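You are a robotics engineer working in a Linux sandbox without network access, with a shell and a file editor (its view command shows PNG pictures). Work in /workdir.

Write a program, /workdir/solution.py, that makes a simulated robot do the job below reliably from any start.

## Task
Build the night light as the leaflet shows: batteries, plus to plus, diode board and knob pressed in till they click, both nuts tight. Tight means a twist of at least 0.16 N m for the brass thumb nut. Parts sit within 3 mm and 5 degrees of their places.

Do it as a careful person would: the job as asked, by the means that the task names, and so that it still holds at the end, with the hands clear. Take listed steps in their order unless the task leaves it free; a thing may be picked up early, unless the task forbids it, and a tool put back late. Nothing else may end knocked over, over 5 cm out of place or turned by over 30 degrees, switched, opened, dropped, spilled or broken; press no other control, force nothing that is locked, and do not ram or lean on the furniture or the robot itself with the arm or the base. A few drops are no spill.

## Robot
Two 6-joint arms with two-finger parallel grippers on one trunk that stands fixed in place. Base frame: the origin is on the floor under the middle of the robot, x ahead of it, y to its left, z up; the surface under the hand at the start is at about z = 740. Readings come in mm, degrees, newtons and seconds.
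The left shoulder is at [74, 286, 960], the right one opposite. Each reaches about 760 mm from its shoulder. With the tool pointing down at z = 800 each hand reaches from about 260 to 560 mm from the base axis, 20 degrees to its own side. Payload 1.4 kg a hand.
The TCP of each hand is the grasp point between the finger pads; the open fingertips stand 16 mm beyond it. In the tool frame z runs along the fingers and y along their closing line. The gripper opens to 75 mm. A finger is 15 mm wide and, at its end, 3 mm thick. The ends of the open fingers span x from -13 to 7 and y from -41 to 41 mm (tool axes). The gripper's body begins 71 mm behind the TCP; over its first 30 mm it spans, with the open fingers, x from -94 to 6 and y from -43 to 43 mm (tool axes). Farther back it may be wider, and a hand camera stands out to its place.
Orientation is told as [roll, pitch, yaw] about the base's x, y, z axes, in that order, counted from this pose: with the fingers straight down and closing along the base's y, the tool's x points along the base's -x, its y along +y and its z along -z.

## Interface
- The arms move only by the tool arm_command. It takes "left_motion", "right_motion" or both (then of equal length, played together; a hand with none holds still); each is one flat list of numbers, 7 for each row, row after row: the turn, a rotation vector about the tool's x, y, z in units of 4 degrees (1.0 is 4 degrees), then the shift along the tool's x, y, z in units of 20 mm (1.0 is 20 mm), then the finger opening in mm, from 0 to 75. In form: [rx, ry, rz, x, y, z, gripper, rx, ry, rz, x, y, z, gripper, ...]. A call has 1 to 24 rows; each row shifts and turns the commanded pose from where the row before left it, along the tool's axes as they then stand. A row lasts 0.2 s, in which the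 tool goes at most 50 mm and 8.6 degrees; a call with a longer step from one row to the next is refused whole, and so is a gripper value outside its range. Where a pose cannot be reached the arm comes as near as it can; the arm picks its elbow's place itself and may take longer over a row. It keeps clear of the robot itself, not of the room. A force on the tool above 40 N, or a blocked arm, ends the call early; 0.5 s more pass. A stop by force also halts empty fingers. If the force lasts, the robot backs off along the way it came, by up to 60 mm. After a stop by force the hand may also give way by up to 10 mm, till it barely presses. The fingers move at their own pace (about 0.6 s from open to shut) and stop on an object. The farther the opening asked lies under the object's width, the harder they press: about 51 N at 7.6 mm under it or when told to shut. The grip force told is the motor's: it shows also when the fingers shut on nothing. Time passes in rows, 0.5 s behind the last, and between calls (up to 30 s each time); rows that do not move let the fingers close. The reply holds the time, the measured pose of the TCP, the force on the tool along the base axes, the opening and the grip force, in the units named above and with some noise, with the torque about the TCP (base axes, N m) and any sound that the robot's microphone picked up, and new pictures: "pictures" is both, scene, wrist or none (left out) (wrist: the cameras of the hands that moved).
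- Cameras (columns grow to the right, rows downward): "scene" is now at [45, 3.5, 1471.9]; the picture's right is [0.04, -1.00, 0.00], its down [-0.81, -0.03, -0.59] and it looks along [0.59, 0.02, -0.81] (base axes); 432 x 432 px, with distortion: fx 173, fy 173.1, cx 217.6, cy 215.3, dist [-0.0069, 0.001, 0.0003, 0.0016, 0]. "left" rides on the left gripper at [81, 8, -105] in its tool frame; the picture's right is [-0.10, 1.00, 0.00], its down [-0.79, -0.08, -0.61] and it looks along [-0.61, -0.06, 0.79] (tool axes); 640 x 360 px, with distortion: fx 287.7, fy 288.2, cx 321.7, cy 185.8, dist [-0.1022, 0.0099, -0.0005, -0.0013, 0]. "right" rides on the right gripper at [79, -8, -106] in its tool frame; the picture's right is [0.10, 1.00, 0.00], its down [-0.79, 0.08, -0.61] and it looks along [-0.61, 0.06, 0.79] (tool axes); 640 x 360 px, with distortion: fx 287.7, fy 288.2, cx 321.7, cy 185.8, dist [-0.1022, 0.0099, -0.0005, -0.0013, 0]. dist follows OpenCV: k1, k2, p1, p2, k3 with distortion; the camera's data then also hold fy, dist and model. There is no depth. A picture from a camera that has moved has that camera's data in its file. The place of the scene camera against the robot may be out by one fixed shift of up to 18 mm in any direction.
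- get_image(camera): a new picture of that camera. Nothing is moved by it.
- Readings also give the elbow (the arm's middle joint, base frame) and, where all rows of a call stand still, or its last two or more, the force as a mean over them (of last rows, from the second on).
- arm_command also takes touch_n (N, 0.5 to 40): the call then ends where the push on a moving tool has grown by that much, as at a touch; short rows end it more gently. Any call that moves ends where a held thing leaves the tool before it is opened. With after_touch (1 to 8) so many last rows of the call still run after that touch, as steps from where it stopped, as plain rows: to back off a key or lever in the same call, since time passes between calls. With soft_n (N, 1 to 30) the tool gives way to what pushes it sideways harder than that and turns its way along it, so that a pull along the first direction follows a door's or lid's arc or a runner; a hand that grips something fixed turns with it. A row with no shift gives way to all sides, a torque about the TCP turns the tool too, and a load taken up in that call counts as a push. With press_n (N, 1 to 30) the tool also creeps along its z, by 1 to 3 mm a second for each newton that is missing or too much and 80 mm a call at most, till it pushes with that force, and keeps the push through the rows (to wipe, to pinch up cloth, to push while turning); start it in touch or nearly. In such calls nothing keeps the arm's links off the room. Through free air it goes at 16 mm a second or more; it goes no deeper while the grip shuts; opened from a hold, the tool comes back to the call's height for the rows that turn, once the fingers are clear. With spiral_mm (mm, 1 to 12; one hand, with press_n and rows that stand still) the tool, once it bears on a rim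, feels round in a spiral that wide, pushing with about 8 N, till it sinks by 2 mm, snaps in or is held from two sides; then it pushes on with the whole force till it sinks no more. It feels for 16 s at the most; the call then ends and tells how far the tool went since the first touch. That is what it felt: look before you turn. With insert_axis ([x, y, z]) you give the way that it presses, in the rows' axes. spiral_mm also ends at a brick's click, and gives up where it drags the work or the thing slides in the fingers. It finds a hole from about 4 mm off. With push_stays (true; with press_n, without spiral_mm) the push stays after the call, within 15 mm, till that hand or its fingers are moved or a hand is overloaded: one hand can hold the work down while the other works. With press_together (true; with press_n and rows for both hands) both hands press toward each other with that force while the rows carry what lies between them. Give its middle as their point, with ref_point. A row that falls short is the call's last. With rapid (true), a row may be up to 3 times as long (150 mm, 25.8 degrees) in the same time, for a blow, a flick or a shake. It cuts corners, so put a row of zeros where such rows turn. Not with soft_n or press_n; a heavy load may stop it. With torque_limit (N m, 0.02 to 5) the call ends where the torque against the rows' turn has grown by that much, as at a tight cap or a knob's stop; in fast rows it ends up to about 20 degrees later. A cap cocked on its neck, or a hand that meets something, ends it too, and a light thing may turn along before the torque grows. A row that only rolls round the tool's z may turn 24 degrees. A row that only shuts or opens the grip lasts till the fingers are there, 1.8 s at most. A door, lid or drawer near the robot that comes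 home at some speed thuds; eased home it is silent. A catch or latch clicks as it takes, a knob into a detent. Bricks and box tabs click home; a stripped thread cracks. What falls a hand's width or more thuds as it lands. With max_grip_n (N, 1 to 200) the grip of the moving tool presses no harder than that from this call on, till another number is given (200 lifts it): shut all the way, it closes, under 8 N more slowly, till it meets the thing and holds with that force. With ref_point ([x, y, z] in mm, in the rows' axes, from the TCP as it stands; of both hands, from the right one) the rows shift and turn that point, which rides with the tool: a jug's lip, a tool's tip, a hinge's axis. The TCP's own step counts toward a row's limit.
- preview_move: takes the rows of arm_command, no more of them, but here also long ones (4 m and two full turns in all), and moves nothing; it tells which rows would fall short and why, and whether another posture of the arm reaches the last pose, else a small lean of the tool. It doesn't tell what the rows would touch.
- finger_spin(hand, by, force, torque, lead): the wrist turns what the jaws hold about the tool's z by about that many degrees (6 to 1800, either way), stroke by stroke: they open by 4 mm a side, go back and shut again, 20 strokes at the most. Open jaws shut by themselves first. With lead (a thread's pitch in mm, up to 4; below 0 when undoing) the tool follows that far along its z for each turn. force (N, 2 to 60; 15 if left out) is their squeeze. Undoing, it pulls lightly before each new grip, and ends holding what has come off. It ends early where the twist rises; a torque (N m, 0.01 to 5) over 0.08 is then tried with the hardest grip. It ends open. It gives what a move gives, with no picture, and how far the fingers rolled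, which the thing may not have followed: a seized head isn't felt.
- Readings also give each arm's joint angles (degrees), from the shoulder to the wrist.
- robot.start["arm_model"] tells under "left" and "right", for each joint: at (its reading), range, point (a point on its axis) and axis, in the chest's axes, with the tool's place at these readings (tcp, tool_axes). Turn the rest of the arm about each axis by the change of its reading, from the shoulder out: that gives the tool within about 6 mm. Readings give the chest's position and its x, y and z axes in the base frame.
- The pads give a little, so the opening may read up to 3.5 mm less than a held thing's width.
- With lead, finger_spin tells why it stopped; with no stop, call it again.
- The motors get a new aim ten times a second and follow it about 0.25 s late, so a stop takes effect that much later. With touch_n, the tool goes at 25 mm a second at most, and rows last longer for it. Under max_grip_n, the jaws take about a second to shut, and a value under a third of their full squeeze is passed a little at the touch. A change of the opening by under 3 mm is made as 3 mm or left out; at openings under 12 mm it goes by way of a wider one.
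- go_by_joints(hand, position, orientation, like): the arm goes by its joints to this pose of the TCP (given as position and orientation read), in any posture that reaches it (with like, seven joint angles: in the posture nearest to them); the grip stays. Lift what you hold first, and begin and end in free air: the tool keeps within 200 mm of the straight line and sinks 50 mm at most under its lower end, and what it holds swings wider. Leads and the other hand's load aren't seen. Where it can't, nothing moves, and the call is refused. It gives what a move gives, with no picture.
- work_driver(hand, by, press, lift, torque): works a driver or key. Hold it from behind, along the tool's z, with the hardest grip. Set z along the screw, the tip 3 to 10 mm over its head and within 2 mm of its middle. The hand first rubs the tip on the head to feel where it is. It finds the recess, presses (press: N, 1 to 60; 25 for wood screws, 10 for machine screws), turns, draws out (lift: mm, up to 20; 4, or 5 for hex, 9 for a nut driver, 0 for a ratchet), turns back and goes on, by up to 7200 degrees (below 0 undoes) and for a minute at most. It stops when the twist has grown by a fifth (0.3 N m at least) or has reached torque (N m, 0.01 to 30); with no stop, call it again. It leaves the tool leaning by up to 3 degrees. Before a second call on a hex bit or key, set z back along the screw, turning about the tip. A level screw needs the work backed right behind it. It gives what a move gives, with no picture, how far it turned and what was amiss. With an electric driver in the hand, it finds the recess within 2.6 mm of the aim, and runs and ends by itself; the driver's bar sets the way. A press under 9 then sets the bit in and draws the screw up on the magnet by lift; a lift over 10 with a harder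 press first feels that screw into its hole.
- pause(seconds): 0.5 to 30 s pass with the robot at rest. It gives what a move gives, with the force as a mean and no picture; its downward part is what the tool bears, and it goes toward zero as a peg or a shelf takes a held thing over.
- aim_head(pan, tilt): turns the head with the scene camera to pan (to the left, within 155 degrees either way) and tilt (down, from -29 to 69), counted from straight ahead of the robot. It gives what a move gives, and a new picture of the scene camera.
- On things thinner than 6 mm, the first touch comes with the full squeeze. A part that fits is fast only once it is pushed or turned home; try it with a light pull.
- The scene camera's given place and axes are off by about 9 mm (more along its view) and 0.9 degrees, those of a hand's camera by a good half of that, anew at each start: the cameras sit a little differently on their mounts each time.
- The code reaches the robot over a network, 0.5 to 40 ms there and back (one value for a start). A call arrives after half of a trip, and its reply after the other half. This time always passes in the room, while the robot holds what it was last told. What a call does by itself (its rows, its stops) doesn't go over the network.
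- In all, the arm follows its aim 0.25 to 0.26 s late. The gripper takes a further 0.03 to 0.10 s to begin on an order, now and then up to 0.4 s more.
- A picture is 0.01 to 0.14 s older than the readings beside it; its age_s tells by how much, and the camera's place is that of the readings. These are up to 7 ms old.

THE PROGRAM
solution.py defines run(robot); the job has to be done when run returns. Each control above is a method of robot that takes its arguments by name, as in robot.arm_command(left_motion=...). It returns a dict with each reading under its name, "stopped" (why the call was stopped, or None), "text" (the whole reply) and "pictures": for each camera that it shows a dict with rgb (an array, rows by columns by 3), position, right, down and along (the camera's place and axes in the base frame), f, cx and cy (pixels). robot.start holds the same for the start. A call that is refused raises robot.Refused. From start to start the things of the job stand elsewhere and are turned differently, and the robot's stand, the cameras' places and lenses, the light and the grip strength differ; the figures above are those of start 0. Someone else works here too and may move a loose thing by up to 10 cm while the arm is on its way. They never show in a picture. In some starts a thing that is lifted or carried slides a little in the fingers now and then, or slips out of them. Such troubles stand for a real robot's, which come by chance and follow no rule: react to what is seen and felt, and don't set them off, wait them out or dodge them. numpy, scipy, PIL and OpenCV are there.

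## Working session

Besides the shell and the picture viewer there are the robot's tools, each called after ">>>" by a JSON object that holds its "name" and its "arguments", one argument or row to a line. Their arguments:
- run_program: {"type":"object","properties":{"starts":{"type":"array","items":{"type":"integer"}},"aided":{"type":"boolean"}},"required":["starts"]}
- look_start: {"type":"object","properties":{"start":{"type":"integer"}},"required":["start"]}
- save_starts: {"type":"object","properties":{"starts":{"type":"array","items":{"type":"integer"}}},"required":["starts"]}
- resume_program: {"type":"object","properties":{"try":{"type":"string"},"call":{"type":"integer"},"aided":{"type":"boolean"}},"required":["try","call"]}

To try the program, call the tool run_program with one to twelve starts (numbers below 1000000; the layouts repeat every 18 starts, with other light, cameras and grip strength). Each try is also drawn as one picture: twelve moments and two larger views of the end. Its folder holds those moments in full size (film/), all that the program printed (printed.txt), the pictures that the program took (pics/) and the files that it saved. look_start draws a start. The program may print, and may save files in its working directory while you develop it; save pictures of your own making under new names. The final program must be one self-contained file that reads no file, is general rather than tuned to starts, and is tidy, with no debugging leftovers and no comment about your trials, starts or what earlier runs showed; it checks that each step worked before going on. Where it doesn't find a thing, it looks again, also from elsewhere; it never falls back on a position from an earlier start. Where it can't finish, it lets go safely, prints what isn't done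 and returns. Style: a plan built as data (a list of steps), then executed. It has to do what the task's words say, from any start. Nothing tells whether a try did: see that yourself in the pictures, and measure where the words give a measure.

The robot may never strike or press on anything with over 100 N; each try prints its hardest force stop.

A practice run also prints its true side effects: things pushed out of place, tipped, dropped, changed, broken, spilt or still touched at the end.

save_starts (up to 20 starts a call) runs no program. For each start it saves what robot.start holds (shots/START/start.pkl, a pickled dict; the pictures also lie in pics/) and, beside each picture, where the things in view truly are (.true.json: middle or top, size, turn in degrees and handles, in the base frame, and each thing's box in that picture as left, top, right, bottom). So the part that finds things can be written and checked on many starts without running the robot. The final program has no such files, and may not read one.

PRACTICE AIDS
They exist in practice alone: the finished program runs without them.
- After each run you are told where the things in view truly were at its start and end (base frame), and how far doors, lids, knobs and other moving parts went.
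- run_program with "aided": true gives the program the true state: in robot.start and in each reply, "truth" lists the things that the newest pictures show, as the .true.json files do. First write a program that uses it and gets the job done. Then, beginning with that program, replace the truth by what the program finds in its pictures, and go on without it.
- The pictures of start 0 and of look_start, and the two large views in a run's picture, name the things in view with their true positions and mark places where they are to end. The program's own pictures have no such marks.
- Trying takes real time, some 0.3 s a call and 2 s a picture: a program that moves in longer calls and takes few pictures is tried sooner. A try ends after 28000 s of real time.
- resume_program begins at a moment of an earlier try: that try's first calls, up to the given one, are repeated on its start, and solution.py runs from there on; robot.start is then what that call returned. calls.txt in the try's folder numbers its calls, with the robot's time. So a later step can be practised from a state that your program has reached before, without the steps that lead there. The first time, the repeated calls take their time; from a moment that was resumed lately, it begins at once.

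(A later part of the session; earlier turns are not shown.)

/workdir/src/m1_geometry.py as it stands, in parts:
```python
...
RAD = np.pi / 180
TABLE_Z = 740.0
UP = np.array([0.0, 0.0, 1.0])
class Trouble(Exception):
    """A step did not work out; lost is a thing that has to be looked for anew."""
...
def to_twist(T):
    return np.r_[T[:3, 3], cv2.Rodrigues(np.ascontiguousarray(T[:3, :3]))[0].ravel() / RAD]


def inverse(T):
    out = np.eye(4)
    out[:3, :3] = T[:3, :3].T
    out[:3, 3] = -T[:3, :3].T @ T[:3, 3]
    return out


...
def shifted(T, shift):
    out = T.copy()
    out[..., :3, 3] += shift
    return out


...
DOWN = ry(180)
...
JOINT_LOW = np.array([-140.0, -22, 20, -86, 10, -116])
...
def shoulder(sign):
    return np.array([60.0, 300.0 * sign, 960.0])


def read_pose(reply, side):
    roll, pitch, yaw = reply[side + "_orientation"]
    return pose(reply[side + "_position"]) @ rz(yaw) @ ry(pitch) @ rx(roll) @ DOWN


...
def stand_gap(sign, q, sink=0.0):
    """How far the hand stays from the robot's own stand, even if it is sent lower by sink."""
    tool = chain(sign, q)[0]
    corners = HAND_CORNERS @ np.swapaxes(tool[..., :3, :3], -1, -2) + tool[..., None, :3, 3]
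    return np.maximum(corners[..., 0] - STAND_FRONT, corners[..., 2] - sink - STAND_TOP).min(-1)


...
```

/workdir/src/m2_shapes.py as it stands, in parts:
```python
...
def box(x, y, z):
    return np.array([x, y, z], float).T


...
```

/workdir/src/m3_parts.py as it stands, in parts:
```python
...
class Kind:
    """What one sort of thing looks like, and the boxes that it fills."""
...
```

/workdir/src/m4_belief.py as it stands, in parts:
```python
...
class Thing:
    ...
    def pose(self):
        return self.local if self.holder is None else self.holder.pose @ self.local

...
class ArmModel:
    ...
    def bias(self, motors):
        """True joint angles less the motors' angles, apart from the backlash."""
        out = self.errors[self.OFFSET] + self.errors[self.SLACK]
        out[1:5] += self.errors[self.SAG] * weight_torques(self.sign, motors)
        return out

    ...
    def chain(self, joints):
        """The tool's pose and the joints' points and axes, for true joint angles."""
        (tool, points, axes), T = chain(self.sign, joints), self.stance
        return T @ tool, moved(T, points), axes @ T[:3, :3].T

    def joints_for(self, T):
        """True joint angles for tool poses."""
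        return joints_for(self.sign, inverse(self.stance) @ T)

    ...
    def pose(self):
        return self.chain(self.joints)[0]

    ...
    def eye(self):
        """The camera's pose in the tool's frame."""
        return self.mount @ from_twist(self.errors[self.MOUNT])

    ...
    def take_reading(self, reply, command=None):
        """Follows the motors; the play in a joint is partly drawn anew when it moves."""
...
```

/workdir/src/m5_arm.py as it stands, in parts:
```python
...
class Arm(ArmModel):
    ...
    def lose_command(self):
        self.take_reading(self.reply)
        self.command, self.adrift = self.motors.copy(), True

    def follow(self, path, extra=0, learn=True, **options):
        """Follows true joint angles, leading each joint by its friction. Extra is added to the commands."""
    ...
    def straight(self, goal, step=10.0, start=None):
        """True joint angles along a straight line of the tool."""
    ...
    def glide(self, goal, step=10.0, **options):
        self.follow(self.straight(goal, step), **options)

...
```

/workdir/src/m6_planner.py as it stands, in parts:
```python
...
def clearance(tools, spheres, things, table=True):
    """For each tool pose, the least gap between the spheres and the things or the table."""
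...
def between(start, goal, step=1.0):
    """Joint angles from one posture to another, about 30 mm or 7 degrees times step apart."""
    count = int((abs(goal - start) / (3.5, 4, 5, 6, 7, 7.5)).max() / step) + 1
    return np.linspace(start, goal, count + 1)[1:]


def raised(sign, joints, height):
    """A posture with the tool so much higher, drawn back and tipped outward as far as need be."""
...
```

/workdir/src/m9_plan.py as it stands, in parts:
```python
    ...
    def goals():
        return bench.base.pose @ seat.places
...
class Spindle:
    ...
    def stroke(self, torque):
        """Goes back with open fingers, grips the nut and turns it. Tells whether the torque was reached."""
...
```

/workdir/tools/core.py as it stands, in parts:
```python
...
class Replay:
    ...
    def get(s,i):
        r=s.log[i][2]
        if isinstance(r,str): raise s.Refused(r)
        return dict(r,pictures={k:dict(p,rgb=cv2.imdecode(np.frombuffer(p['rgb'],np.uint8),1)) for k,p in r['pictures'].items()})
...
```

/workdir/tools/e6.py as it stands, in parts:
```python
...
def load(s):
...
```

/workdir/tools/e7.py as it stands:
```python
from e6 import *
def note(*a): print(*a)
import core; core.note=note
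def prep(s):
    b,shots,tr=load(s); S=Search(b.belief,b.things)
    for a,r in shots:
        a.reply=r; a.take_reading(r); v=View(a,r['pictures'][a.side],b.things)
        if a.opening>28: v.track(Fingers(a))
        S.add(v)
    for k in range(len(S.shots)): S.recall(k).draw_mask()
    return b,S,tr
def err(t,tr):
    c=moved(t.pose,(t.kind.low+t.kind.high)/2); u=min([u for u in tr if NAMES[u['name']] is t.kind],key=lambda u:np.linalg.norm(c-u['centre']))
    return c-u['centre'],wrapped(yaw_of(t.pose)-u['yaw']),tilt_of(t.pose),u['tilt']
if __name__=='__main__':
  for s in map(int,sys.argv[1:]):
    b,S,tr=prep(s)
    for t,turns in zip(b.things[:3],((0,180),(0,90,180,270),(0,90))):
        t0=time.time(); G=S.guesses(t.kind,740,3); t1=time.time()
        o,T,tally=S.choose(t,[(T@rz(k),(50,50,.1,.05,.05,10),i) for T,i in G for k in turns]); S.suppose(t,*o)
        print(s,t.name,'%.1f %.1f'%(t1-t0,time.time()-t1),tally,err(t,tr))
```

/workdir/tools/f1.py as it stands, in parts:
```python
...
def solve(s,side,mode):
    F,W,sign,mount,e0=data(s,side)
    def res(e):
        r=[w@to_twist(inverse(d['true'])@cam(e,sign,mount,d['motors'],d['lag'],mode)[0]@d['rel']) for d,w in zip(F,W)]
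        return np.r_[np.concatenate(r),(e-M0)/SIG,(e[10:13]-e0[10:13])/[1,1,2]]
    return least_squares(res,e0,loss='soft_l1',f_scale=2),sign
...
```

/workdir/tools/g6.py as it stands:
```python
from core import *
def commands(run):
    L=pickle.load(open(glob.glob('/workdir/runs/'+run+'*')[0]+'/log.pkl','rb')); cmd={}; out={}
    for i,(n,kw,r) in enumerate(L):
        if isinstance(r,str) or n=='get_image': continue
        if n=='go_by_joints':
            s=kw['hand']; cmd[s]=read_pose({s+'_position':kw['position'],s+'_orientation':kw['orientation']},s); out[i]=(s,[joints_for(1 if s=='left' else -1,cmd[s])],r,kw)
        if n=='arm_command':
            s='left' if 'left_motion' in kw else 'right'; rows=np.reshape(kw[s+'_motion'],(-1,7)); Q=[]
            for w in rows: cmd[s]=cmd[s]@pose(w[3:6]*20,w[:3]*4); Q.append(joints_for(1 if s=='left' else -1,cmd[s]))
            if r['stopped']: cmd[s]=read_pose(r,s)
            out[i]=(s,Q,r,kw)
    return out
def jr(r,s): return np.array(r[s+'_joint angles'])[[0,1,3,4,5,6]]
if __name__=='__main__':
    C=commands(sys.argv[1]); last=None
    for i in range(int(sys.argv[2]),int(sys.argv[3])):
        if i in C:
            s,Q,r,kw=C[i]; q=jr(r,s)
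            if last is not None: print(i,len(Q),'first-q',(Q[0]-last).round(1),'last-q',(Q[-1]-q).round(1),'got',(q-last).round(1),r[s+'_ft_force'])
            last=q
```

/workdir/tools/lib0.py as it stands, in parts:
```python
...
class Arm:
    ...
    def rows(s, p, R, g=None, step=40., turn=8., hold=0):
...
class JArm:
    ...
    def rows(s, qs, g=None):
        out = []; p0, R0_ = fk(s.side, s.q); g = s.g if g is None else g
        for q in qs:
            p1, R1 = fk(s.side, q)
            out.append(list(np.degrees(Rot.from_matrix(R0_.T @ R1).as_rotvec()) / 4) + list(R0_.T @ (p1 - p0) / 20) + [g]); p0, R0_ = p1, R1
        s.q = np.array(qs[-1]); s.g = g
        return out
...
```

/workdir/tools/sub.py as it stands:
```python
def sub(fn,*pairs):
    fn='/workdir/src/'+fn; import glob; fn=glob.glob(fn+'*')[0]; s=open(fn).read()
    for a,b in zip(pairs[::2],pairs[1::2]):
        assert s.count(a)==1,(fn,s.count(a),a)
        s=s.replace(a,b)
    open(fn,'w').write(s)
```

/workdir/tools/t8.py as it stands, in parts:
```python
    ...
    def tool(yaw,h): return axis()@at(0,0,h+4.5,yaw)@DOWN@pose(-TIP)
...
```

```bash
cd /workdir; cat > tools/g8.py <<'E'
from g6 import *
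run=sys.argv[1]; C=commands(run); last={}; F=np.array([0.35, 1.3, 0.9, 1.1, 1.15, 0.95])
for side in ('left','right'):
  for i,(s,Q,r,kw) in C.items():
    if s!=side or i>int(sys.argv[2]): continue
    q=jr(r,s); Q=np.array(Q)
    if 'hand' in kw: print(i,'ANCHOR')
    elif r['stopped']: print(i,'STOP')
    elif s in last and len(Q)>=8 and not kw.get('rapid') and np.isfinite(Q).all():
        d=Q[-1]-Q[-3]; w=np.where((abs(d)>.5),np.sign(d),np.nan)
        print(i,s[0],len(Q),q.round(0),(Q[-1]-q-w*F).round(1))
    last[s]=q
E
python3 tools/g8.py 029_start89 420| sed 's/  */ /g; s/nan/-/g' | awk 'NR%1==0' | head -150
```

```text
3 ANCHOR
4 l 24 [-32. -3. 114. 68. 92. -8.] [-0.2 0.2 -0.3 0.3 - -0.7]
6 l 11 [-33. 30. 74. 76. 90. 57.] [ - 0.4 -1.4 0.7 - 0. ]
7 l 19 [-16. 29. 75. 76. 90. -6.] [ 0.1 - - - - -0.1]
8 l 14 [-6. 29. 74. 77. 90. 83.] [0.1 - - - - 0.4]
9 l 24 [ 6. 29. 75. 76. 90. -82.] [ 0.2 -0.2 - - - -1.5]
11 l 10 [ 37. 28. 76. 76. 89. -53.] [-0.4 - - - - -0.2]
12 l 12 [28. 31. 71. 78. 90. 13.] [-0. - 0.4 - - 0.2]
13 l 9 [ 41. 1. 110. 68. 89. 22.] [-0. 0.1 -0. 0.1 - -0.2]
14 l 22 [-30. 4. 107. 68. 91. 0.] [-0.2 - - - - -0.3]
120 l 10 [-37. 7. 142. 21. 81. 58.] [ 0.1 - -0.4 -0. -0.2 0.4]
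126 l 24 [24. 37. 82. 58. 86. 28.] [-0. -0.1 0.4 -0.2 0. -0.2]
127 l 11 [47. 50. 65. 64. 89. 17.] [ - 0.3 -0.6 0.1 - -]
139 l 15 [46. 54. 67. 60. 88. 17.] [ - - - 1.7 -1.4 -]
146 l 18 [ -7. 45. 78. 56. 90. -102.] [ 0.5 - 0.2 -0.3 - -0.3]
155 l 24 [46. 52. 64. 65. 87. 16.] [ - -0.4 -0.4 -0.4 - -]
174 l 15 [46. 54. 65. 61. 88. 16.] [ - - - 1.9 -1.3 -]
180 l 17 [ -6. 27. 109. 44. 89. 78.] [ 0. -0.4 0. -0.1 - -0.1]
186 l 24 [46. 51. 64. 64. 87. 17.] [ - -0. -0.9 0.6 - -]
200 l 15 [46. 54. 65. 62. 87. 17.] [ - - - 2.1 -1.2 -]
206 l 23 [-30. 3. 107. 69. 90. 1.] [-0.2 -0.3 -0.1 - - -0. ]
333 l 11 [-34. 32. 71. 78. 89. 57.] [ - -1. 0.3 0.1 - -0.1]
334 l 19 [-16. 29. 74. 76. 89. -5.] [-0.2 - - - - -0.4]
335 l 14 [-7. 30. 73. 78. 89. 84.] [0.3 - - - - 0.4]
336 l 24 [ 6. 30. 74. 76. 89. -82.] [ 0. - - - - -1.7]
338 l 10 [ 36. 28. 77. 75. 88. -54.] [0.2 - - - - 0.4]
339 l 11 [27. 32. 70. 78. 88. 13.] [0.2 - 1. - - 0.4]
340 l 9 [ 40. 2. 109. 69. 88. 22.] [ 0.5 -0.5 0.5 0.6 - 0. ]
341 l 22 [-30. 5. 108. 69. 90. 1.] [-0.2 - - - - -0.4]
353 l 10 [-32. 20. 90. 71. 90. 79.] [ - -1.1 0.6 - - -0.2]
354 l 19 [-14. 22. 87. 71. 89. 17.] [ 0. - - - - -0.4]
355 l 15 [ -1. 22. 88. 71. 89. 110.] [ 0. - - - - -0.]
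356 l 24 [ 10. 30. 75. 75. 89. -58.] [ 0.3 -0.7 0.8 - - -1.3]
358 l 10 [ 39. 31. 73. 76. 88. -30.] [0.6 - - - - 0.7]
359 l 12 [30. 30. 75. 75. 89. 37.] [0.4 - - - - 0.6]
360 l 9 [ 46. 2. 111. 67. 88. 47.] [ 0.7 -0.4 0.3 0.5 - 0.5]
361 l 23 [-30. 5. 108. 69. 90. 1.] [-0. - - - - -0.3]
378 l 10 [-33. 32. 70. 78. 89. 57.] [ - -1.3 0.5 0.5 - 0.3]
379 l 19 [-16. 29. 74. 76. 89. -5.] [ 0.1 - - - - -0.3]
380 l 14 [-7. 30. 73. 78. 89. 84.] [0.3 - - - - 0.4]
381 l 24 [ 6. 30. 73. 77. 89. -82.] [ 0.2 - - - - -1.4]
383 l 10 [ 36. 28. 76. 76. 88. -54.] [0.2 - - - - 0.6]
384 l 11 [26. 31. 70. 79. 89. 13.] [0.5 - 0.8 - - 0.7]
385 l 9 [ 40. 2. 108. 69. 88. 21.] [ 1. -0.8 0.5 0.9 - 0.7]
386 l 21 [-29. 5. 107. 69. 90. 1.] [-0.4 - - - - -0.3]
398 l 10 [-31. 20. 91. 70. 90. 80.] [ - -1.1 -0.1 - - -0.2]
399 l 19 [-14. 22. 87. 71. 89. 17.] [-0.1 - - - - -0.3]
400 l 15 [ -1. 22. 88. 71. 89. 109.] [-0. - - - - 0.4]
401 l 24 [ 10. 30. 75. 75. 89. -58.] [ 0.3 -0.8 0.7 - - -1.5]
403 l 10 [ 40. 31. 73. 76. 88. -30.] [0.2 - - - - 0.4]
404 l 12 [30. 30. 75. 75. 89. 37.] [0.5 - - - - 0.4]
405 l 9 [ 45. 2. 111. 67. 88. 46.] [ 1.2 -0.5 0.1 0.9 - 0.9]
406 l 23 [-30. 5. 108. 69. 90. 1.] [0.1 - - - - 0.1]
418 l 11 [-33. 32. 70. 78. 89. 58.] [ - -1.1 0.1 0.5 - 0.3]
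419 l 19 [-16. 30. 74. 77. 89. -5.] [ 0. - - - - -0.4]
420 l 14 [-6. 30. 73. 78. 89. 84.] [0. - - - - 0.4]
1 ANCHOR
2 r 12 [-30. 4. 108. 69. 91. -0.] [0.1 - - - - 0.1]
16 r 11 [-33. 31. 72. 77. 90. 57.] [ - -0.4 0.3 -0.3 - -0.1]
17 r 19 [-16. 28. 76. 75. 90. -6.] [0.2 - - - - 0.2]
18 r 14 [-6. 29. 75. 76. 90. 84.] [0.2 - - - - 0.4]
19 r 24 [ 7. 29. 75. 76. 90. -83.] [ 0. - - - - -0.6]
21 r 10 [ 37. 28. 78. 74. 89. -53.] [-0.1 - - - - 0.1]
22 r 12 [28. 31. 72. 77. 90. 13.] [ 0.1 - -0.3 - - 0.3]
23 r 9 [ 41. 2. 108. 69. 89. 22.] [ 0.1 0. 0.2 -0.7 - -0.2]
24 r 13 [38. 48. 76. 58. 88. 53.] [ - 0.3 -0.7 0.1 - -0.3]
38 r 13 [ 33. 14. 132. 26. 89. 2.] [ - 0.4 -1. -0.5 - -]
45 r 18 [25. 47. 78. 51. 98. 58.] [ - 0.1 -0.7 -0.1 - -]
65 r 9 [ 17. 28. 108. 48. 108. 98.] [-0.1 -0.2 -0.6 -0.1 -0.2 0.1]
71 r 13 [ 33. 44. 83. 45. 106. 64.] [ - 0.1 -0.6 -0.1 - -]
87 r 23 [ -4. 16. 130. 37. 89. -82.] [ - 0.3 -1.3 -0.1 - -]
96 r 24 [ 48. 36. 96. 51. 88. -100.] [-0.4 -0.3 -0.1 -1.2 - -0. ]
108 r 15 [ 47. 40. 98. 45. 88. -100.] [ - - - 1.4 -2.2 -]
118 r 24 [-30. 3. 107. 70. 90. 2.] [-0. 0.8 -0.7 0.1 - 0.8]
207 r 9 [ -2. 7. 142. 33. 91. 0.] [-0.1 - -0.3 -0.4 - -]
213 r 24 [ 56. 31. 100. 52. 88. -101.] [ - -0.3 -0.5 -0.9 - -]
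281 STOP
283 ANCHOR
287 STOP
290 ANCHOR
291 r 24 [-20. 18. 125. 39. 90. -11.] [ 0.1 -0.3 -0.3 -0.2 - 0.5]
298 r 24 [23. 47. 49. 78. 88. 15.] [ - 0.4 -1.3 0.6 - -]
299 r 9 [23. 71. 24. 85. 89. 16.] [ - 0.1 1.6 -0.6 - -]
326 r 14 [22. 51. 52. 80. 89. 99.] [ - -0.8 -0.1 - - 0.4]
327 r 12 [23. 34. 81. 55. 88. 26.] [ - -0.9 0.2 -0.3 - -0.2]
328 r 8 [ 25. 33. 82. 54. 89. -22.] [- - - - - 0.1]
329 r 12 [ 27. 48. 54. 79. 89. -96.] [ - 0.4 -0.6 0.4 - -0. ]
330 r 24 [-13. 18. 90. 73. 90. -26.] [-0. -0.4 -0.1 - - 0.5]
331 r 11 [-30. 5. 106. 70. 90. 3.] [-0. -0.3 0. - - 0.1]
343 r 11 [-33. 33. 69. 80. 90. 59.] [ - -0.7 0.5 0.2 - 0.3]
344 r 19 [-16. 31. 73. 79. 89. -3.] [-0.1 - - - - 0.1]
345 r 14 [-6. 31. 72. 79. 89. 86.] [-0.3 - - - - 0.3]
346 r 24 [ 6. 32. 71. 78. 89. -80.] [-0. - - - - -1.3]
348 r 10 [ 35. 29. 75. 77. 88. -52.] [-0.2 - - - - 0.2]
349 r 12 [26. 33. 69. 80. 89. 14.] [ 0.2 - -0.4 - - 0.5]
350 r 9 [ 39. 3. 108. 71. 88. 22.] [ 0.4 0. 0.2 -0.5 - 0.2]
351 r 21 [-29. 6. 105. 70. 90. 3.] [-0.3 - - - - -0.2]
363 r 11 [-31. 21. 90. 72. 90. 81.] [ - 0.1 -0.8 - - 0.3]
364 r 19 [-14. 24. 85. 73. 89. 18.] [0.2 - - - - 0.1]
365 r 15 [ -1. 23. 87. 72. 89. 111.] [-0. - - - - 0.2]
366 r 24 [ 10. 32. 73. 77. 89. -56.] [ 0.1 -0.5 0.2 - - -1.2]
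368 r 10 [ 39. 33. 70. 78. 88. -28.] [0.1 - - - - 0.4]
369 r 12 [30. 32. 74. 77. 89. 38.] [0.1 - - - - 0.3]
370 r 9 [ 45. 3. 110. 68. 88. 48.] [-0.3 0.3 -0.1 -0.5 - -0.5]
371 r 13 [22. 50. 52. 80. 89. 99.] [ 0.1 -0.3 1.1 -0.4 - 0. ]
372 r 12 [23. 34. 82. 54. 88. 26.] [ - -0.7 -0.3 0. - -0.3]
373 r 8 [ 26. 33. 82. 55. 89. -22.] [ - - - - - -0.2]
374 r 12 [ 27. 49. 54. 79. 89. -96.] [ - 0.1 -0.3 0.5 - -0.2]
375 r 24 [-13. 18. 90. 73. 90. -26.] [-0. -0.4 0.2 - - 0.3]
376 r 11 [-30. 5. 106. 70. 90. 3.] [ 0.1 -0.4 -0. - - 0.1]
388 r 11 [-33. 33. 70. 80. 90. 59.] [ - -0.2 -0.2 0.3 - 0.2]
389 r 19 [-16. 31. 72. 79. 89. -3.] [ 0. - - - - -0.1]
390 r 14 [-6. 32. 71. 79. 89. 86.] [-0.1 - - - - 0.3]
391 r 24 [ 6. 32. 72. 79. 89. -81.] [-0.1 - - - - -1.4]
393 r 10 [ 35. 30. 75. 78. 88. -52.] [-0.2 - - - - -0. ]
394 r 12 [26. 33. 69. 80. 89. 14.] [ 0.2 - -0.8 - - 0.1]
395 r 9 [ 39. 3. 107. 71. 88. 22.] [ 0.4 0.1 -0. -0.4 - 0.4]
396 r 21 [-30. 6. 106. 70. 90. 3.] [0.2 - - - - 0.3]
408 r 11 [-31. 21. 89. 72. 89. 81.] [ - -0.2 -0.1 - - 0.3]
409 r 19 [-14. 24. 86. 73. 89. 19.] [-0. - - - - -0.]
410 r 15 [ -2. 23. 87. 72. 89. 111.] [0.1 - - - - 0.4]
411 r 24 [ 10. 31. 74. 77. 89. -56.] [ 0.1 -0.1 -0.6 - - -1.2]
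413 r 10 [ 39. 33. 71. 78. 88. -28.] [-0.2 - - - - 0.2]
414 r 12 [30. 32. 74. 76. 89. 38.] [0.1 - - - - 0.2]
415 r 9 [ 45. 3. 110. 68. 89. 48.] [ 0. 0.1 -0.4 -0.1 - -0.3]
416 r 23 [-30. 6. 106. 70. 90. 3.] [-0.1 - - - - -0. ]
```

```bash
cd /workdir; head -c 1500 runs/029_start89/calls.txt; cat > tools/g9.py <<'E'
from core import *
from g6 import jr
F=np.array([0.35, 1.3, 0.9, 1.1, 1.15, 0.95])
def test(L,f,show=False):
    cmd={}; E=[]
    for i,(n,kw,r) in enumerate(L):
        if isinstance(r,str) or n=='get_image': continue
        if n=='go_by_joints':
            s=kw['hand']; cmd[s]=read_pose({s+'_position':kw['position'],s+'_orientation':kw['orientation']},s)
        if n=='arm_command':
            s='left' if 'left_motion' in kw else 'right'; rows=np.reshape(kw[s+'_motion'],(-1,7)); T=[]
            for w in rows: cmd[s]=f(cmd[s],w); T.append(cmd[s])
            if r['stopped'] or 'out of reach' in r['text']: cmd[s]=read_pose(r,s); continue
            if len(T)>=4 and not kw.get('rapid') and abs(rows[-1,:6]).max()<1e-6 and r[s+'_position'][2]>850:
                Q=joints_for(1 if s=='left' else -1,np.array(T)); d=Q[-1]-Q[-3]; w=np.where((abs(d)>.5),np.sign(d),np.nan); E.append(Q[-1]-jr(r,s)-w*F)
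    return np.sqrt(np.nanmean(np.array(E)**2,0))
H={'plain':lambda T,w:T@pose(w[3:6]*20,w[:3]*4),
 'r2':lambda T,w:T@pose(w[3:6].round(2)*20,w[:3].round(2)*4),
 'r3':lambda T,w:T@pose(w[3:6].round(3)*20,w[:3].round(3)*4),
 'a.01':lambda T,w:T@pose(turn=w[:3]*.04)@pose(w[3:6]*20,w[:3]*3.96),
 'a-.01':lambda T,w:T@pose(turn=-w[:3]*.04)@pose(w[3:6]*20,w[:3]*4.04),
 's+':lambda T,w:T@pose(w[3:6]*20,w[:3]*4.004),
 's-':lambda T,w:T@pose(w[3:6]*20,w[:3]*3.996),
 'rad':lambda T,w:T@pose(w[3:6]*20,w[:3]*.07/RAD)}
for run in ('029_start89','029_start22'):
    L=pickle.load(open(f'runs/{run}/log.pkl','rb'))
    for k,f in H.items(): print(run,k,test(L,f))
E
python3 tools/g9.py
```

```text
1 0.8 s go_by_joints
2 3.8 s arm_command
3 4.5 s go_by_joints
4 9.9 s arm_command
5 10.8 s arm_command
6 13.7 s arm_command
7 18.0 s arm_command
8 21.4 s arm_command
9 26.8 s arm_command
10 27.5 s arm_command
11 30.1 s arm_command
12 33.1 s arm_command
13 35.6 s arm_command
14 40.6 s arm_command
15 41.7 s arm_command
16 44.6 s arm_command
17 49.0 s arm_command
18 52.4 s arm_command
19 57.9 s arm_command
20 58.6 s arm_command
21 61.2 s arm_command
22 64.2 s arm_command
23 66.6 s arm_command
24 99.7 s arm_command
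25 101.6 s arm_command
26 103.2 s arm_command
27 104.2 s arm_command
28 105.1 s arm_command
29 106.6 s arm_command
30 107.5 s arm_command
31 109.1 s arm_command
32 110.9 s arm_command
33 112.3 s arm_command
34 113.6 s arm_command
35 114.6 s arm_command
36 115.7 s arm_command
37 117.2 s arm_command
38 120.7 s arm_command
39 122.6 s arm_command
40 123.8 s arm_command
41 125.1 s arm_command
42 126.1 s arm_command
43 127.0 s arm_command
44 128.6 s arm_command
45 132.9 s arm_command
46 134.1 s arm_command
47 134.1 s get_image
48 135.3 s arm_command
49 136.2 s arm_command
50 137.1 s arm_command
51 138.1 s arm_command
52 139.0 s arm_command
53 140.0 s arm_command
54 140.9 s arm_command
55 141.8 s arm_command
56 141.9 s get_image
57 143.5 s arm_command
58 144.2 s arm_command
59 145.6 s arm_command
60 147.0 s arm_command
61 147.9 s arm_command
62 148.8 s arm_command
63 149.8 s arm_command
64 151.3 s arm_command
65 163.9 s arm_command
66 165.8 s arm_command
67 167.4 s arm_comman029_start89 plain [0.35 0.61 0.96 0.98 0.72 0.39]
029_start89 r2 [0.62 2.   2.2  1.39 0.25 1.64]
029_start89 r3 [0.35 0.59 0.9  0.9  0.73 0.38]
029_start89 a.01 [0.65 1.02 1.05 0.92 0.72 0.73]
029_start89 a-.01 [0.54 0.64 1.5  1.19 0.72 0.47]
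029_start89 s+ [0.58 0.79 1.11 0.93 0.73 0.61]
029_start89 s- [0.51 0.57 1.02 1.06 0.72 0.38]
029_start89 rad [1.22 1.22 1.56 0.91 0.74 1.11]
029_start22 plain [0.28 0.73 0.73 0.57 0.56 0.5 ]
029_start22 r2 [0.82 1.6  2.52 1.35 1.04 1.09]
029_start22 r3 [0.29 0.66 0.65 0.57 0.55 0.46]
029_start22 a.01 [0.64 0.85 0.81 0.69 0.56 0.67]
029_start22 a-.01 [0.46 0.82 0.88 0.54 0.56 0.71]
029_start22 s+ [0.51 0.76 0.73 0.56 0.51 0.58]
029_start22 s- [0.35 0.82 0.88 0.61 0.61 0.57]
029_start22 rad [1.03 1.02 1.06 0.62 0.45 0.92]
```

```bash
cd /workdir; cat > tools/h1.py <<'E'
from core import *
from g6 import jr
F=np.array([0.35, 1.3, 0.9, 1.1, 1.15, 0.95])
def test(L,f,side,ref):
    cmd={}; E=[]
    for i,(n,kw,r) in enumerate(L):
        if isinstance(r,str) or n=='get_image': continue
        if n=='go_by_joints':
            s=kw['hand']; cmd[s]=read_pose({s+'_position':kw['position'],s+'_orientation':kw['orientation']},s)
            if s==side: print(i,'anchor')
        if n=='arm_command':
            s='left' if 'left_motion' in kw else 'right'; rows=np.reshape(kw[s+'_motion'],(-1,7)); T=[]
            for w in rows: cmd[s]=f(cmd[s],w); T.append(cmd[s])
            if r['stopped'] or 'out of reach' in r['text']: cmd[s]=read_pose(r,s); continue
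            if s==side and len(T)>4 and abs(jr(r,s)-ref).max()<4:
                print(i,joints_for(1 if s=='left' else -1,cmd[s])-jr(r,s))
H={'plain':lambda T,w:T@pose(w[3:6]*20,w[:3]*4),
 'r3':lambda T,w:T@pose(w[3:6].round(3)*20,w[:3].round(3)*4)}
for run in ('029_start89','029_start22'):
    L=pickle.load(open(f'runs/{run}/log.pkl','rb'))
    for k,f in H.items(): print(run,k); test(L,f,'left',[40,2,108,69,88,21])
E
python3 tools/h1.py
```

```text
029_start89 plain
3 anchor
13 [ 0.32 -1.25  0.87 -1.   -0.96  0.79]
340 [ 0.81 -1.78  1.37 -0.52  0.52  0.97]
385 [ 1.32 -2.1   1.41 -0.24 -0.6   1.68]
425 [ 1.07 -2.22  1.78 -0.84 -0.25  1.33]
470 [ 1.14 -2.08  1.25 -0.19 -0.21  1.6 ]
515 [ 1.14 -1.72  0.66  0.25 -0.04  1.41]
560 [ 0.85 -2.55  1.62 -0.1   0.    1.14]
600 [ 0.66 -2.3   1.35 -0.06 -0.05  0.77]
645 [ 0.85 -2.33  1.38 -0.17  0.01  0.97]
029_start89 r3
3 anchor
13 [ 0.33 -1.24  0.91 -1.04 -0.96  0.8 ]
340 [ 0.86 -1.78  1.42 -0.54  0.52  0.98]
385 [ 1.39 -2.12  1.48 -0.26 -0.58  1.66]
425 [ 1.13 -2.28  1.93 -0.9  -0.23  1.29]
470 [ 1.14 -2.1   1.35 -0.28 -0.21  1.57]
515 [ 1.13 -1.7   0.69  0.2  -0.05  1.41]
560 [ 0.87 -2.44  1.58 -0.17  0.01  1.22]
600 [ 0.65 -2.19  1.33 -0.12 -0.05  0.81]
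645 [ 0.83 -2.25  1.41 -0.23 -0.02  0.99]
029_start22 plain
3 anchor
12 [ 0.69 -1.77  1.2  -1.05 -0.98  0.87]
312 [ 0.47 -1.42  0.96 -0.21 -0.76  1.45]
356 [ 0.31 -0.85  0.35  0.15 -0.7   1.1 ]
396 [ 0.62 -1.14  0.8  -0.44 -0.71  1.46]
440 [ 0.13 -0.58 -0.18  0.37 -0.78  1.08]
484 [ 0.33 -1.2   0.83 -0.24 -1.13  1.08]
528 [ 0.62 -1.04  0.66 -0.27 -0.95  2.06]
569 [ 0.91 -0.82  0.53 -0.09 -0.86  1.89]
613 [ 0.37 -0.47  0.5  -0.48 -0.82  1.25]
029_start22 r3
3 anchor
12 [ 0.69 -1.79  1.19 -1.02 -0.98  0.86]
312 [ 0.47 -1.5   1.04 -0.24 -0.78  1.44]
356 [ 0.27 -0.87  0.4   0.11 -0.72  1.07]
396 [ 0.58 -1.16  0.83 -0.45 -0.73  1.45]
440 [ 0.08 -0.57 -0.15  0.31 -0.79  1.06]
484 [ 0.24 -1.15  0.8  -0.25 -1.16  1.04]
528 [ 0.48 -0.97  0.58 -0.23 -0.98  1.94]
569 [ 0.75 -0.77  0.47 -0.03 -0.9   1.7 ]
613 [ 0.21 -0.44  0.41 -0.37 -0.88  1.05]
```

```bash
cd /workdir; cat > tools/h2.py <<'E'
from core import *
from g6 import jr
F=np.array([0.35, 1.3, 0.9, 1.1, 1.15, 0.95])
def rnd(T,a,b):
    R=T[:3,:3]@DOWN[:3,:3]; e=np.array([np.arctan2(R[2,1],R[2,2]),-np.arcsin(R[2,0]),np.arctan2(R[1,0],R[0,0])])/RAD
    return read_pose({'a_position':T[:3,3].round(a),'a_orientation':e.round(b)},'a')
def test(L,f,g):
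    cmd={}; E=[]
    for i,(n,kw,r) in enumerate(L):
        if isinstance(r,str) or n=='get_image': continue
        if n=='go_by_joints':
            s=kw['hand']; cmd[s]=read_pose({s+'_position':kw['position'],s+'_orientation':kw['orientation']},s)
        if n=='arm_command':
            s='left' if 'left_motion' in kw else 'right'; rows=np.reshape(kw[s+'_motion'],(-1,7)); T=[]
            for w in rows: cmd[s]=f(cmd[s],w); T.append(cmd[s])
            cmd[s]=g(cmd[s])
            if r['stopped'] or 'out of reach' in r['text']: cmd[s]=read_pose(r,s); continue
            if len(T)>=4 and not kw.get('rapid') and abs(rows[-1,:6]).max()<1e-6 and r[s+'_position'][2]>850:
                Q=joints_for(1 if s=='left' else -1,np.array(T)); d=Q[-1]-Q[-3]; w=np.where((abs(d)>.5),np.sign(d),np.nan); E.append(Q[-1]-jr(r,s)-w*F)
    return np.sqrt(np.nanmean(np.array(E)**2,0))
p=lambda T,w:T@pose(w[3:6]*20,w[:3]*4); I=lambda T:T
H={'plain':(p,I),'c11':(p,lambda T:rnd(T,1,1)),'c12':(p,lambda T:rnd(T,1,2)),'c22':(p,lambda T:rnd(T,2,2)),'r11':(lambda T,w:rnd(p(T,w),1,1),I),'r22':(lambda T,w:rnd(p(T,w),2,2),I),
 'w11':(lambda T,w:T@pose((w[3:6]*20).round(1),(w[:3]*4).round(1)),I),'w12':(lambda T,w:T@pose((w[3:6]*20).round(1),(w[:3]*4).round(2)),I)}
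for run in ('029_start89','029_start22'):
    L=pickle.load(open(f'runs/{run}/log.pkl','rb'))
    for k,f in H.items(): print(run,k,test(L,*f))
E
python3 tools/h2.py
```

```text
029_start89 plain [0.35 0.61 0.96 0.98 0.72 0.39]
029_start89 c11 [0.28 0.55 1.23 1.34 0.4  0.46]
029_start89 c12 [0.36 0.65 1.   1.01 0.73 0.38]
029_start89 c22 [0.36 0.65 0.96 0.97 0.73 0.39]
029_start89 r11 [ 3.46 10.01 14.56  7.71  0.6  11.04]
029_start89 r22 [0.42 0.67 1.05 1.   0.52 0.42]
029_start89 w11 [ 4.06 10.02 14.25  6.48  2.83 11.53]
029_start89 w12 [0.36 0.59 0.66 0.46 0.65 0.37]
029_start22 plain [0.28 0.73 0.73 0.57 0.56 0.5 ]
029_start22 c11 [0.45 0.85 1.1  0.52 0.47 0.42]
029_start22 c12 [0.29 0.69 0.65 0.59 0.57 0.49]
029_start22 c22 [0.28 0.73 0.71 0.57 0.57 0.49]
029_start22 r11 [2.29 4.78 7.63 3.09 1.06 4.93]
029_start22 r22 [0.29 0.82 0.89 0.62 0.6  0.61]
029_start22 w11 [ 3.57  7.41 11.47  4.17  1.91  7.53]
029_start22 w12 [0.22 0.84 0.83 0.48 0.63 0.51]
```

```bash
cd /workdir; cp -r src /tmp/src_029
cat > /tmp/p1.py <<'E'
import sys; sys.path.insert(0,'/workdir/tools')
from sub import sub
sub('m1','''(-75, 52, -44), (-98, 52, -48))], float)''','''(-75, 52, -44), (-98, 52, -48),
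    (66, 22, -88), (96, 22, -88), (96, 22, -122))], float)''',
'''def hinge(shift''','''def pose_reading(T):
    """The position and the orientation that a tool pose reads as."""
    R = T @ DOWN
    angles = np.array([np.arctan2(R[2, 1], R[2, 2]), -np.arcsin(R[2, 0]), np.arctan2(R[1, 0], R[0, 0])]) / RAD
    return {"position": T[:3, 3].tolist(), "orientation": angles.tolist()}


def hinge(shift''',
'''def joint_room(q):''','''def read_motors(reply, side, sign):
    """The joint angles that agree best with both the rounded angles and the rounded pose of a reply."""
    q = np.delete(reply[side + "_joint angles"], 2)
    (tool, points, axes), T = chain(sign, q), read_pose(reply, side)
    J = np.c_[RAD * np.cross(axes, tool[:3, 3] - points), axes]
    miss = np.r_[(T - tool)[:3, 3], to_twist(T @ inverse(tool))[3:]]
    return q + np.linalg.solve(J @ J.T + np.eye(6), J @ miss)


def joint_room(q):''')
sub('m4','''self.motors = joints_for(self.sign, read_pose(reply, side))''','''self.motors = read_motors(reply, side, self.sign)''',
'''motors = joints_for(self.sign, read_pose(reply, self.side))''','''motors = read_motors(reply, self.side, self.sign)''')
sub('m5','''        """Makes the robot's commanded pose known again. The hand has to be in free air."""
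        self.take_reading(self.reply)
        self.reply = self.robot.go_by_joints(hand=self.side, position=list(self.reply[self.side + "_position"]),
                                             orientation=list(self.reply[self.side + "_orientation"]))
        self.command, self.adrift = self.motors.copy(), False
        self.take_reading(self.reply)
''','''        """Sets the robot's commanded pose anew, since it creeps off the sum of the rows. For free air only."""
        with contextlib.suppress(self.robot.Refused):
            self.reply = self.robot.go_by_joints(hand=self.side, like=list(self.reply[self.side + "_joint angles"]),
                                                 **pose_reading(chain(self.sign, self.command)[0]))
            self.take_reading(self.reply)
''',
'''self.command, self.grip, self.load, self.adrift = self.motors.copy(), 75.0, None, True''','''self.command, self.grip, self.load = self.motors.copy(), 75.0, None''',
'''    def room(self, T, sink=10.0):
        """Degrees left to the nearest joint limit, or to the stand, at tool poses of any leading shape."""
        motors = self.joints_for(T) - self.bias(self.motors)
        return np.fmin(joint_room(motors), stand_gap(self.sign, motors, sink) / 2)
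''','''    def room(self, T, sink=10.0, elbow=0.0):
        """Degrees left to a joint limit, the stand or a least elbow angle, at tool poses of any leading shape."""
        motors = self.joints_for(T) - self.bias(self.motors)
        return np.fmin(joint_room(motors), np.fmin(stand_gap(self.sign, motors, sink) / 2, motors[..., 2] - elbow))
''',
'''                self.lose_command()
''','''                self.take_reading(self.reply)
                self.command = self.motors.copy()
''',
'''    def lose_command(self):
        self.take_reading(self.reply)
        self.command, self.adrift = self.motors.copy(), True

''','',
'''        for distance in (50, 30, 15):
            goal = shifted(self.pose, self.way_out * distance)
            if self.room(goal) > 0 and goal[2, 3] < TABLE_Z + 200:
                self.glide(goal, step=7, learn=False)
                break
        self.way_out = UP
''','''        goals = [shifted(self.pose, self.way_out * distance) for distance in (50, 30, 15)]
        goals, self.way_out = [goal for goal in goals if self.room(goal) > 0], UP
        if self.pose[2, 3] < TABLE_Z + 170:
            self.follow(self.straight(goals[0], 7) if goals else [self.joints - (0, 3, 0, 0, 0, 0)], learn=False)
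''')
sub('m6','''RELAY_COST = 7.0
WALL = Kind("leaflet", [], [box((25, 300), (-900, 900), (0, 60)), box((60, 300), (-900, 900), (0, 400))])
''','''RELAY_COST = 7.0
STEADY_ELBOW = 33.0


def wall_kind(front, corners):
    """The space in which the leaflet may stand: behind a front line, except round the corners of things."""
    steps = [(corners[abs(corners[:, 1] - y) < 130, 0].max(initial=front), (y - 50, y + 50)) for y in range(-700, 701, 100)]
    return Kind("leaflet", [], [box((x + back, 1100), ys, (0, top)) for x, ys in steps for back, top in ((25, 60), (60, 400))])
''',
'''    start, best = arm.joints, None
    ends = arm.chain(np.array([start, goal]))[0]
    end_gaps = clearance(ends, spheres, things)
    for up, down in sorted(itertools.product((0, 30, 70, 120, 180), repeat=2), key=sum):
        corners = [start, raised(arm.sign, start, up), raised(arm.sign, goal, down), goal]
        legs = [(a, b) for a, b in zip(corners, corners[1:]) if abs(a - b).max() > 0.01] or [(start, goal)]
        path = np.concatenate([between(a, b, 0.5) for a, b in legs])
        tools = arm.chain(path)[0]
        away = np.linalg.norm(tools[:, None, :3, 3] - ends[:, :3, 3], axis=2)
        wanted = np.minimum((end_gaps - 2 + 0.2 * away).min(1), 25)
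        spare = (clearance(tools, spheres, things) - wanted).min()
        spare = min(spare, 5 * stand_gap(arm.sign, path - arm.bias(arm.motors), 8).min())
        if best is None or spare > best[0]:
            best = spare, legs
        if spare >= 0:
            break
    if best[0] < -15:
        raise Trouble(f"there is no free way for the {arm.side} arm")
    return np.concatenate([between(a, b, 0.8 if arm.load else 1.0) for a, b in best[1]])
''','''    start = arm.joints
    ends = arm.chain(np.array([start, goal]))[0]
    end_gaps = clearance(ends, spheres, things)

    def spare(a, b):
        """By how much a leg exceeds the gap wanted, which grows with the distance from both ends."""
        path = between(a, b, 0.5)
        tools = arm.chain(path)[0]
        wanted = np.minimum(end_gaps - 2 + 0.2 * np.linalg.norm(tools[:, None, :3, 3] - ends[:, :3, 3], axis=2), 25).min(1)
        gaps, stand = clearance(tools, spheres, things), stand_gap(arm.sign, path - arm.bias(arm.motors), 8)
        return min((gaps - wanted).min(), 7 * (gaps - np.minimum(wanted, 0)).min(), 5 * stand.min())
    ups, downs = ([(height, q, spare(end, q)) for height, q in lifts(arm.sign, end)] for end in (start, goal))
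    best, corners = -15, None
    for (_, a, leaving), (_, b, arriving) in sorted(itertools.product(ups, downs), key=lambda pair: pair[0][0] + pair[1][0]):
        if best < min(leaving, arriving, 0) and (least := min(leaving, arriving, spare(a, b))) > best:
            best, corners = least, [start, a, b, goal]
    if not corners:
        raise Trouble(f"there is no free way for the {arm.side} arm")
    legs = [(a, b) for a, b in itertools.pairwise(corners) if abs(a - b).max() > 0.01] or [(start, goal)]
    return np.concatenate([between(a, b, 0.8 if arm.load else 1.0) for a, b in legs])
''',
'''def route(arm''','''def lifts(sign, joints):
    """Postures over a posture, each with about its height: raised, or swung up about the shoulder."""
    swung = [(9 * angle, joints - (0, angle, 0, 0, 0, 0)) for angle in (7, 13, 20)]
    return ([(0, joints)] + [(height, raised(sign, joints, height)) for height in (30, 70, 120, 180)]
            + [(height, q) for height, q in swung if q[1] > JOINT_LOW[1]])


def route(arm''',
'''    room = np.minimum(arm.room(poses @ tools, 50 if placing else 10), arm.room(poses @ above))
''','''    low = arm.room(poses @ tools, 50, STEADY_ELBOW) if placing else arm.room(poses @ tools)
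    room = np.minimum(low, arm.room(poses @ above))
''',
'''free = arm.room(tools, 25) > 8''','''free = arm.room(tools, 25, STEADY_ELBOW - 3) > 8''')
E
python3 /tmp/p1.py; grep -n "adrift\|self.things\|\.wall\|WALL" src/m[5689]*.py tools/e7.py tools/dry.py
```

```text
src/m8_job.py:29:        kinds = (BASE, *BOARDS, TOP, WALNUT_FRAME, WHITE_FRAME, *PANES, DIODE, BATTERY, BATTERY, NUT, NUT, KNOB, WALL)
src/m8_job.py:30:        self.things = [Thing(self.belief, kind) for kind in kinds]
src/m8_job.py:31:        self.base, self.wall, self.table = self.things[0], self.things[-1], None
src/m8_job.py:32:        self.fitted, self.homes, self.tried = set(), {}, {thing: [] for thing in self.things}
src/m8_job.py:35:        return [thing for thing in self.things if thing.kind in kinds]
src/m8_job.py:38:        return [thing for thing in self.things if thing is not part]
src/m8_job.py:42:        return [thing for thing in self.others(self.wall) if thing.holder is None]
src/m8_job.py:49:        return View(arm, arm.reply["pictures"][arm.side], self.things)
src/m8_job.py:53:        search = Search(self.belief, self.things)
src/m8_job.py:90:        self.wall.put(at(self.table[1][0], 0, TABLE_Z), np.zeros(6))
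src/m8_job.py:116:        if arm.adrift:
src/m8_job.py:121:        arm.follow(route(arm, arm.joints_for(goal), self.things), **options)
src/m8_job.py:124:        if arm.adrift:
src/m8_job.py:126:        arm.follow(route(arm, arm.joints_for(at(270, arm.sign * 420, 950, arm.sign * 30) @ DOWN), self.things))
src/m8_job.py:136:            if arm.room(T) > 5 and clearance(T, hand_spheres(75), self.things)[0] > 20:
src/m8_job.py:264:        return Planner(self.arms, part, self.things, self.tried[part])
src/m8_job.py:330:            if arm.adrift:
src/m8_job.py:364:            if "snap" in arm.heard or arm.adrift or np.linalg.norm(arm.reply[arm.side + "_ft_force"]) > 34:
src/m9_plan.py:92:        if arm.adrift:
src/m9_plan.py:107:        note(f"    stroke {before - self.yaw:.0f} h {height:.1f} {arm.adrift}", to_twist(inverse(self.axis) @ arm.pose @ DOWN)[:3], arm.reply[arm.side + "_ft_force"], arm.reply[arm.side + "_torque"], arm.opening, arm.reply[arm.side + "_grip_force"], sounds(arm))  # dbg
src/m9_plan.py:108:        return arm.adrift
```

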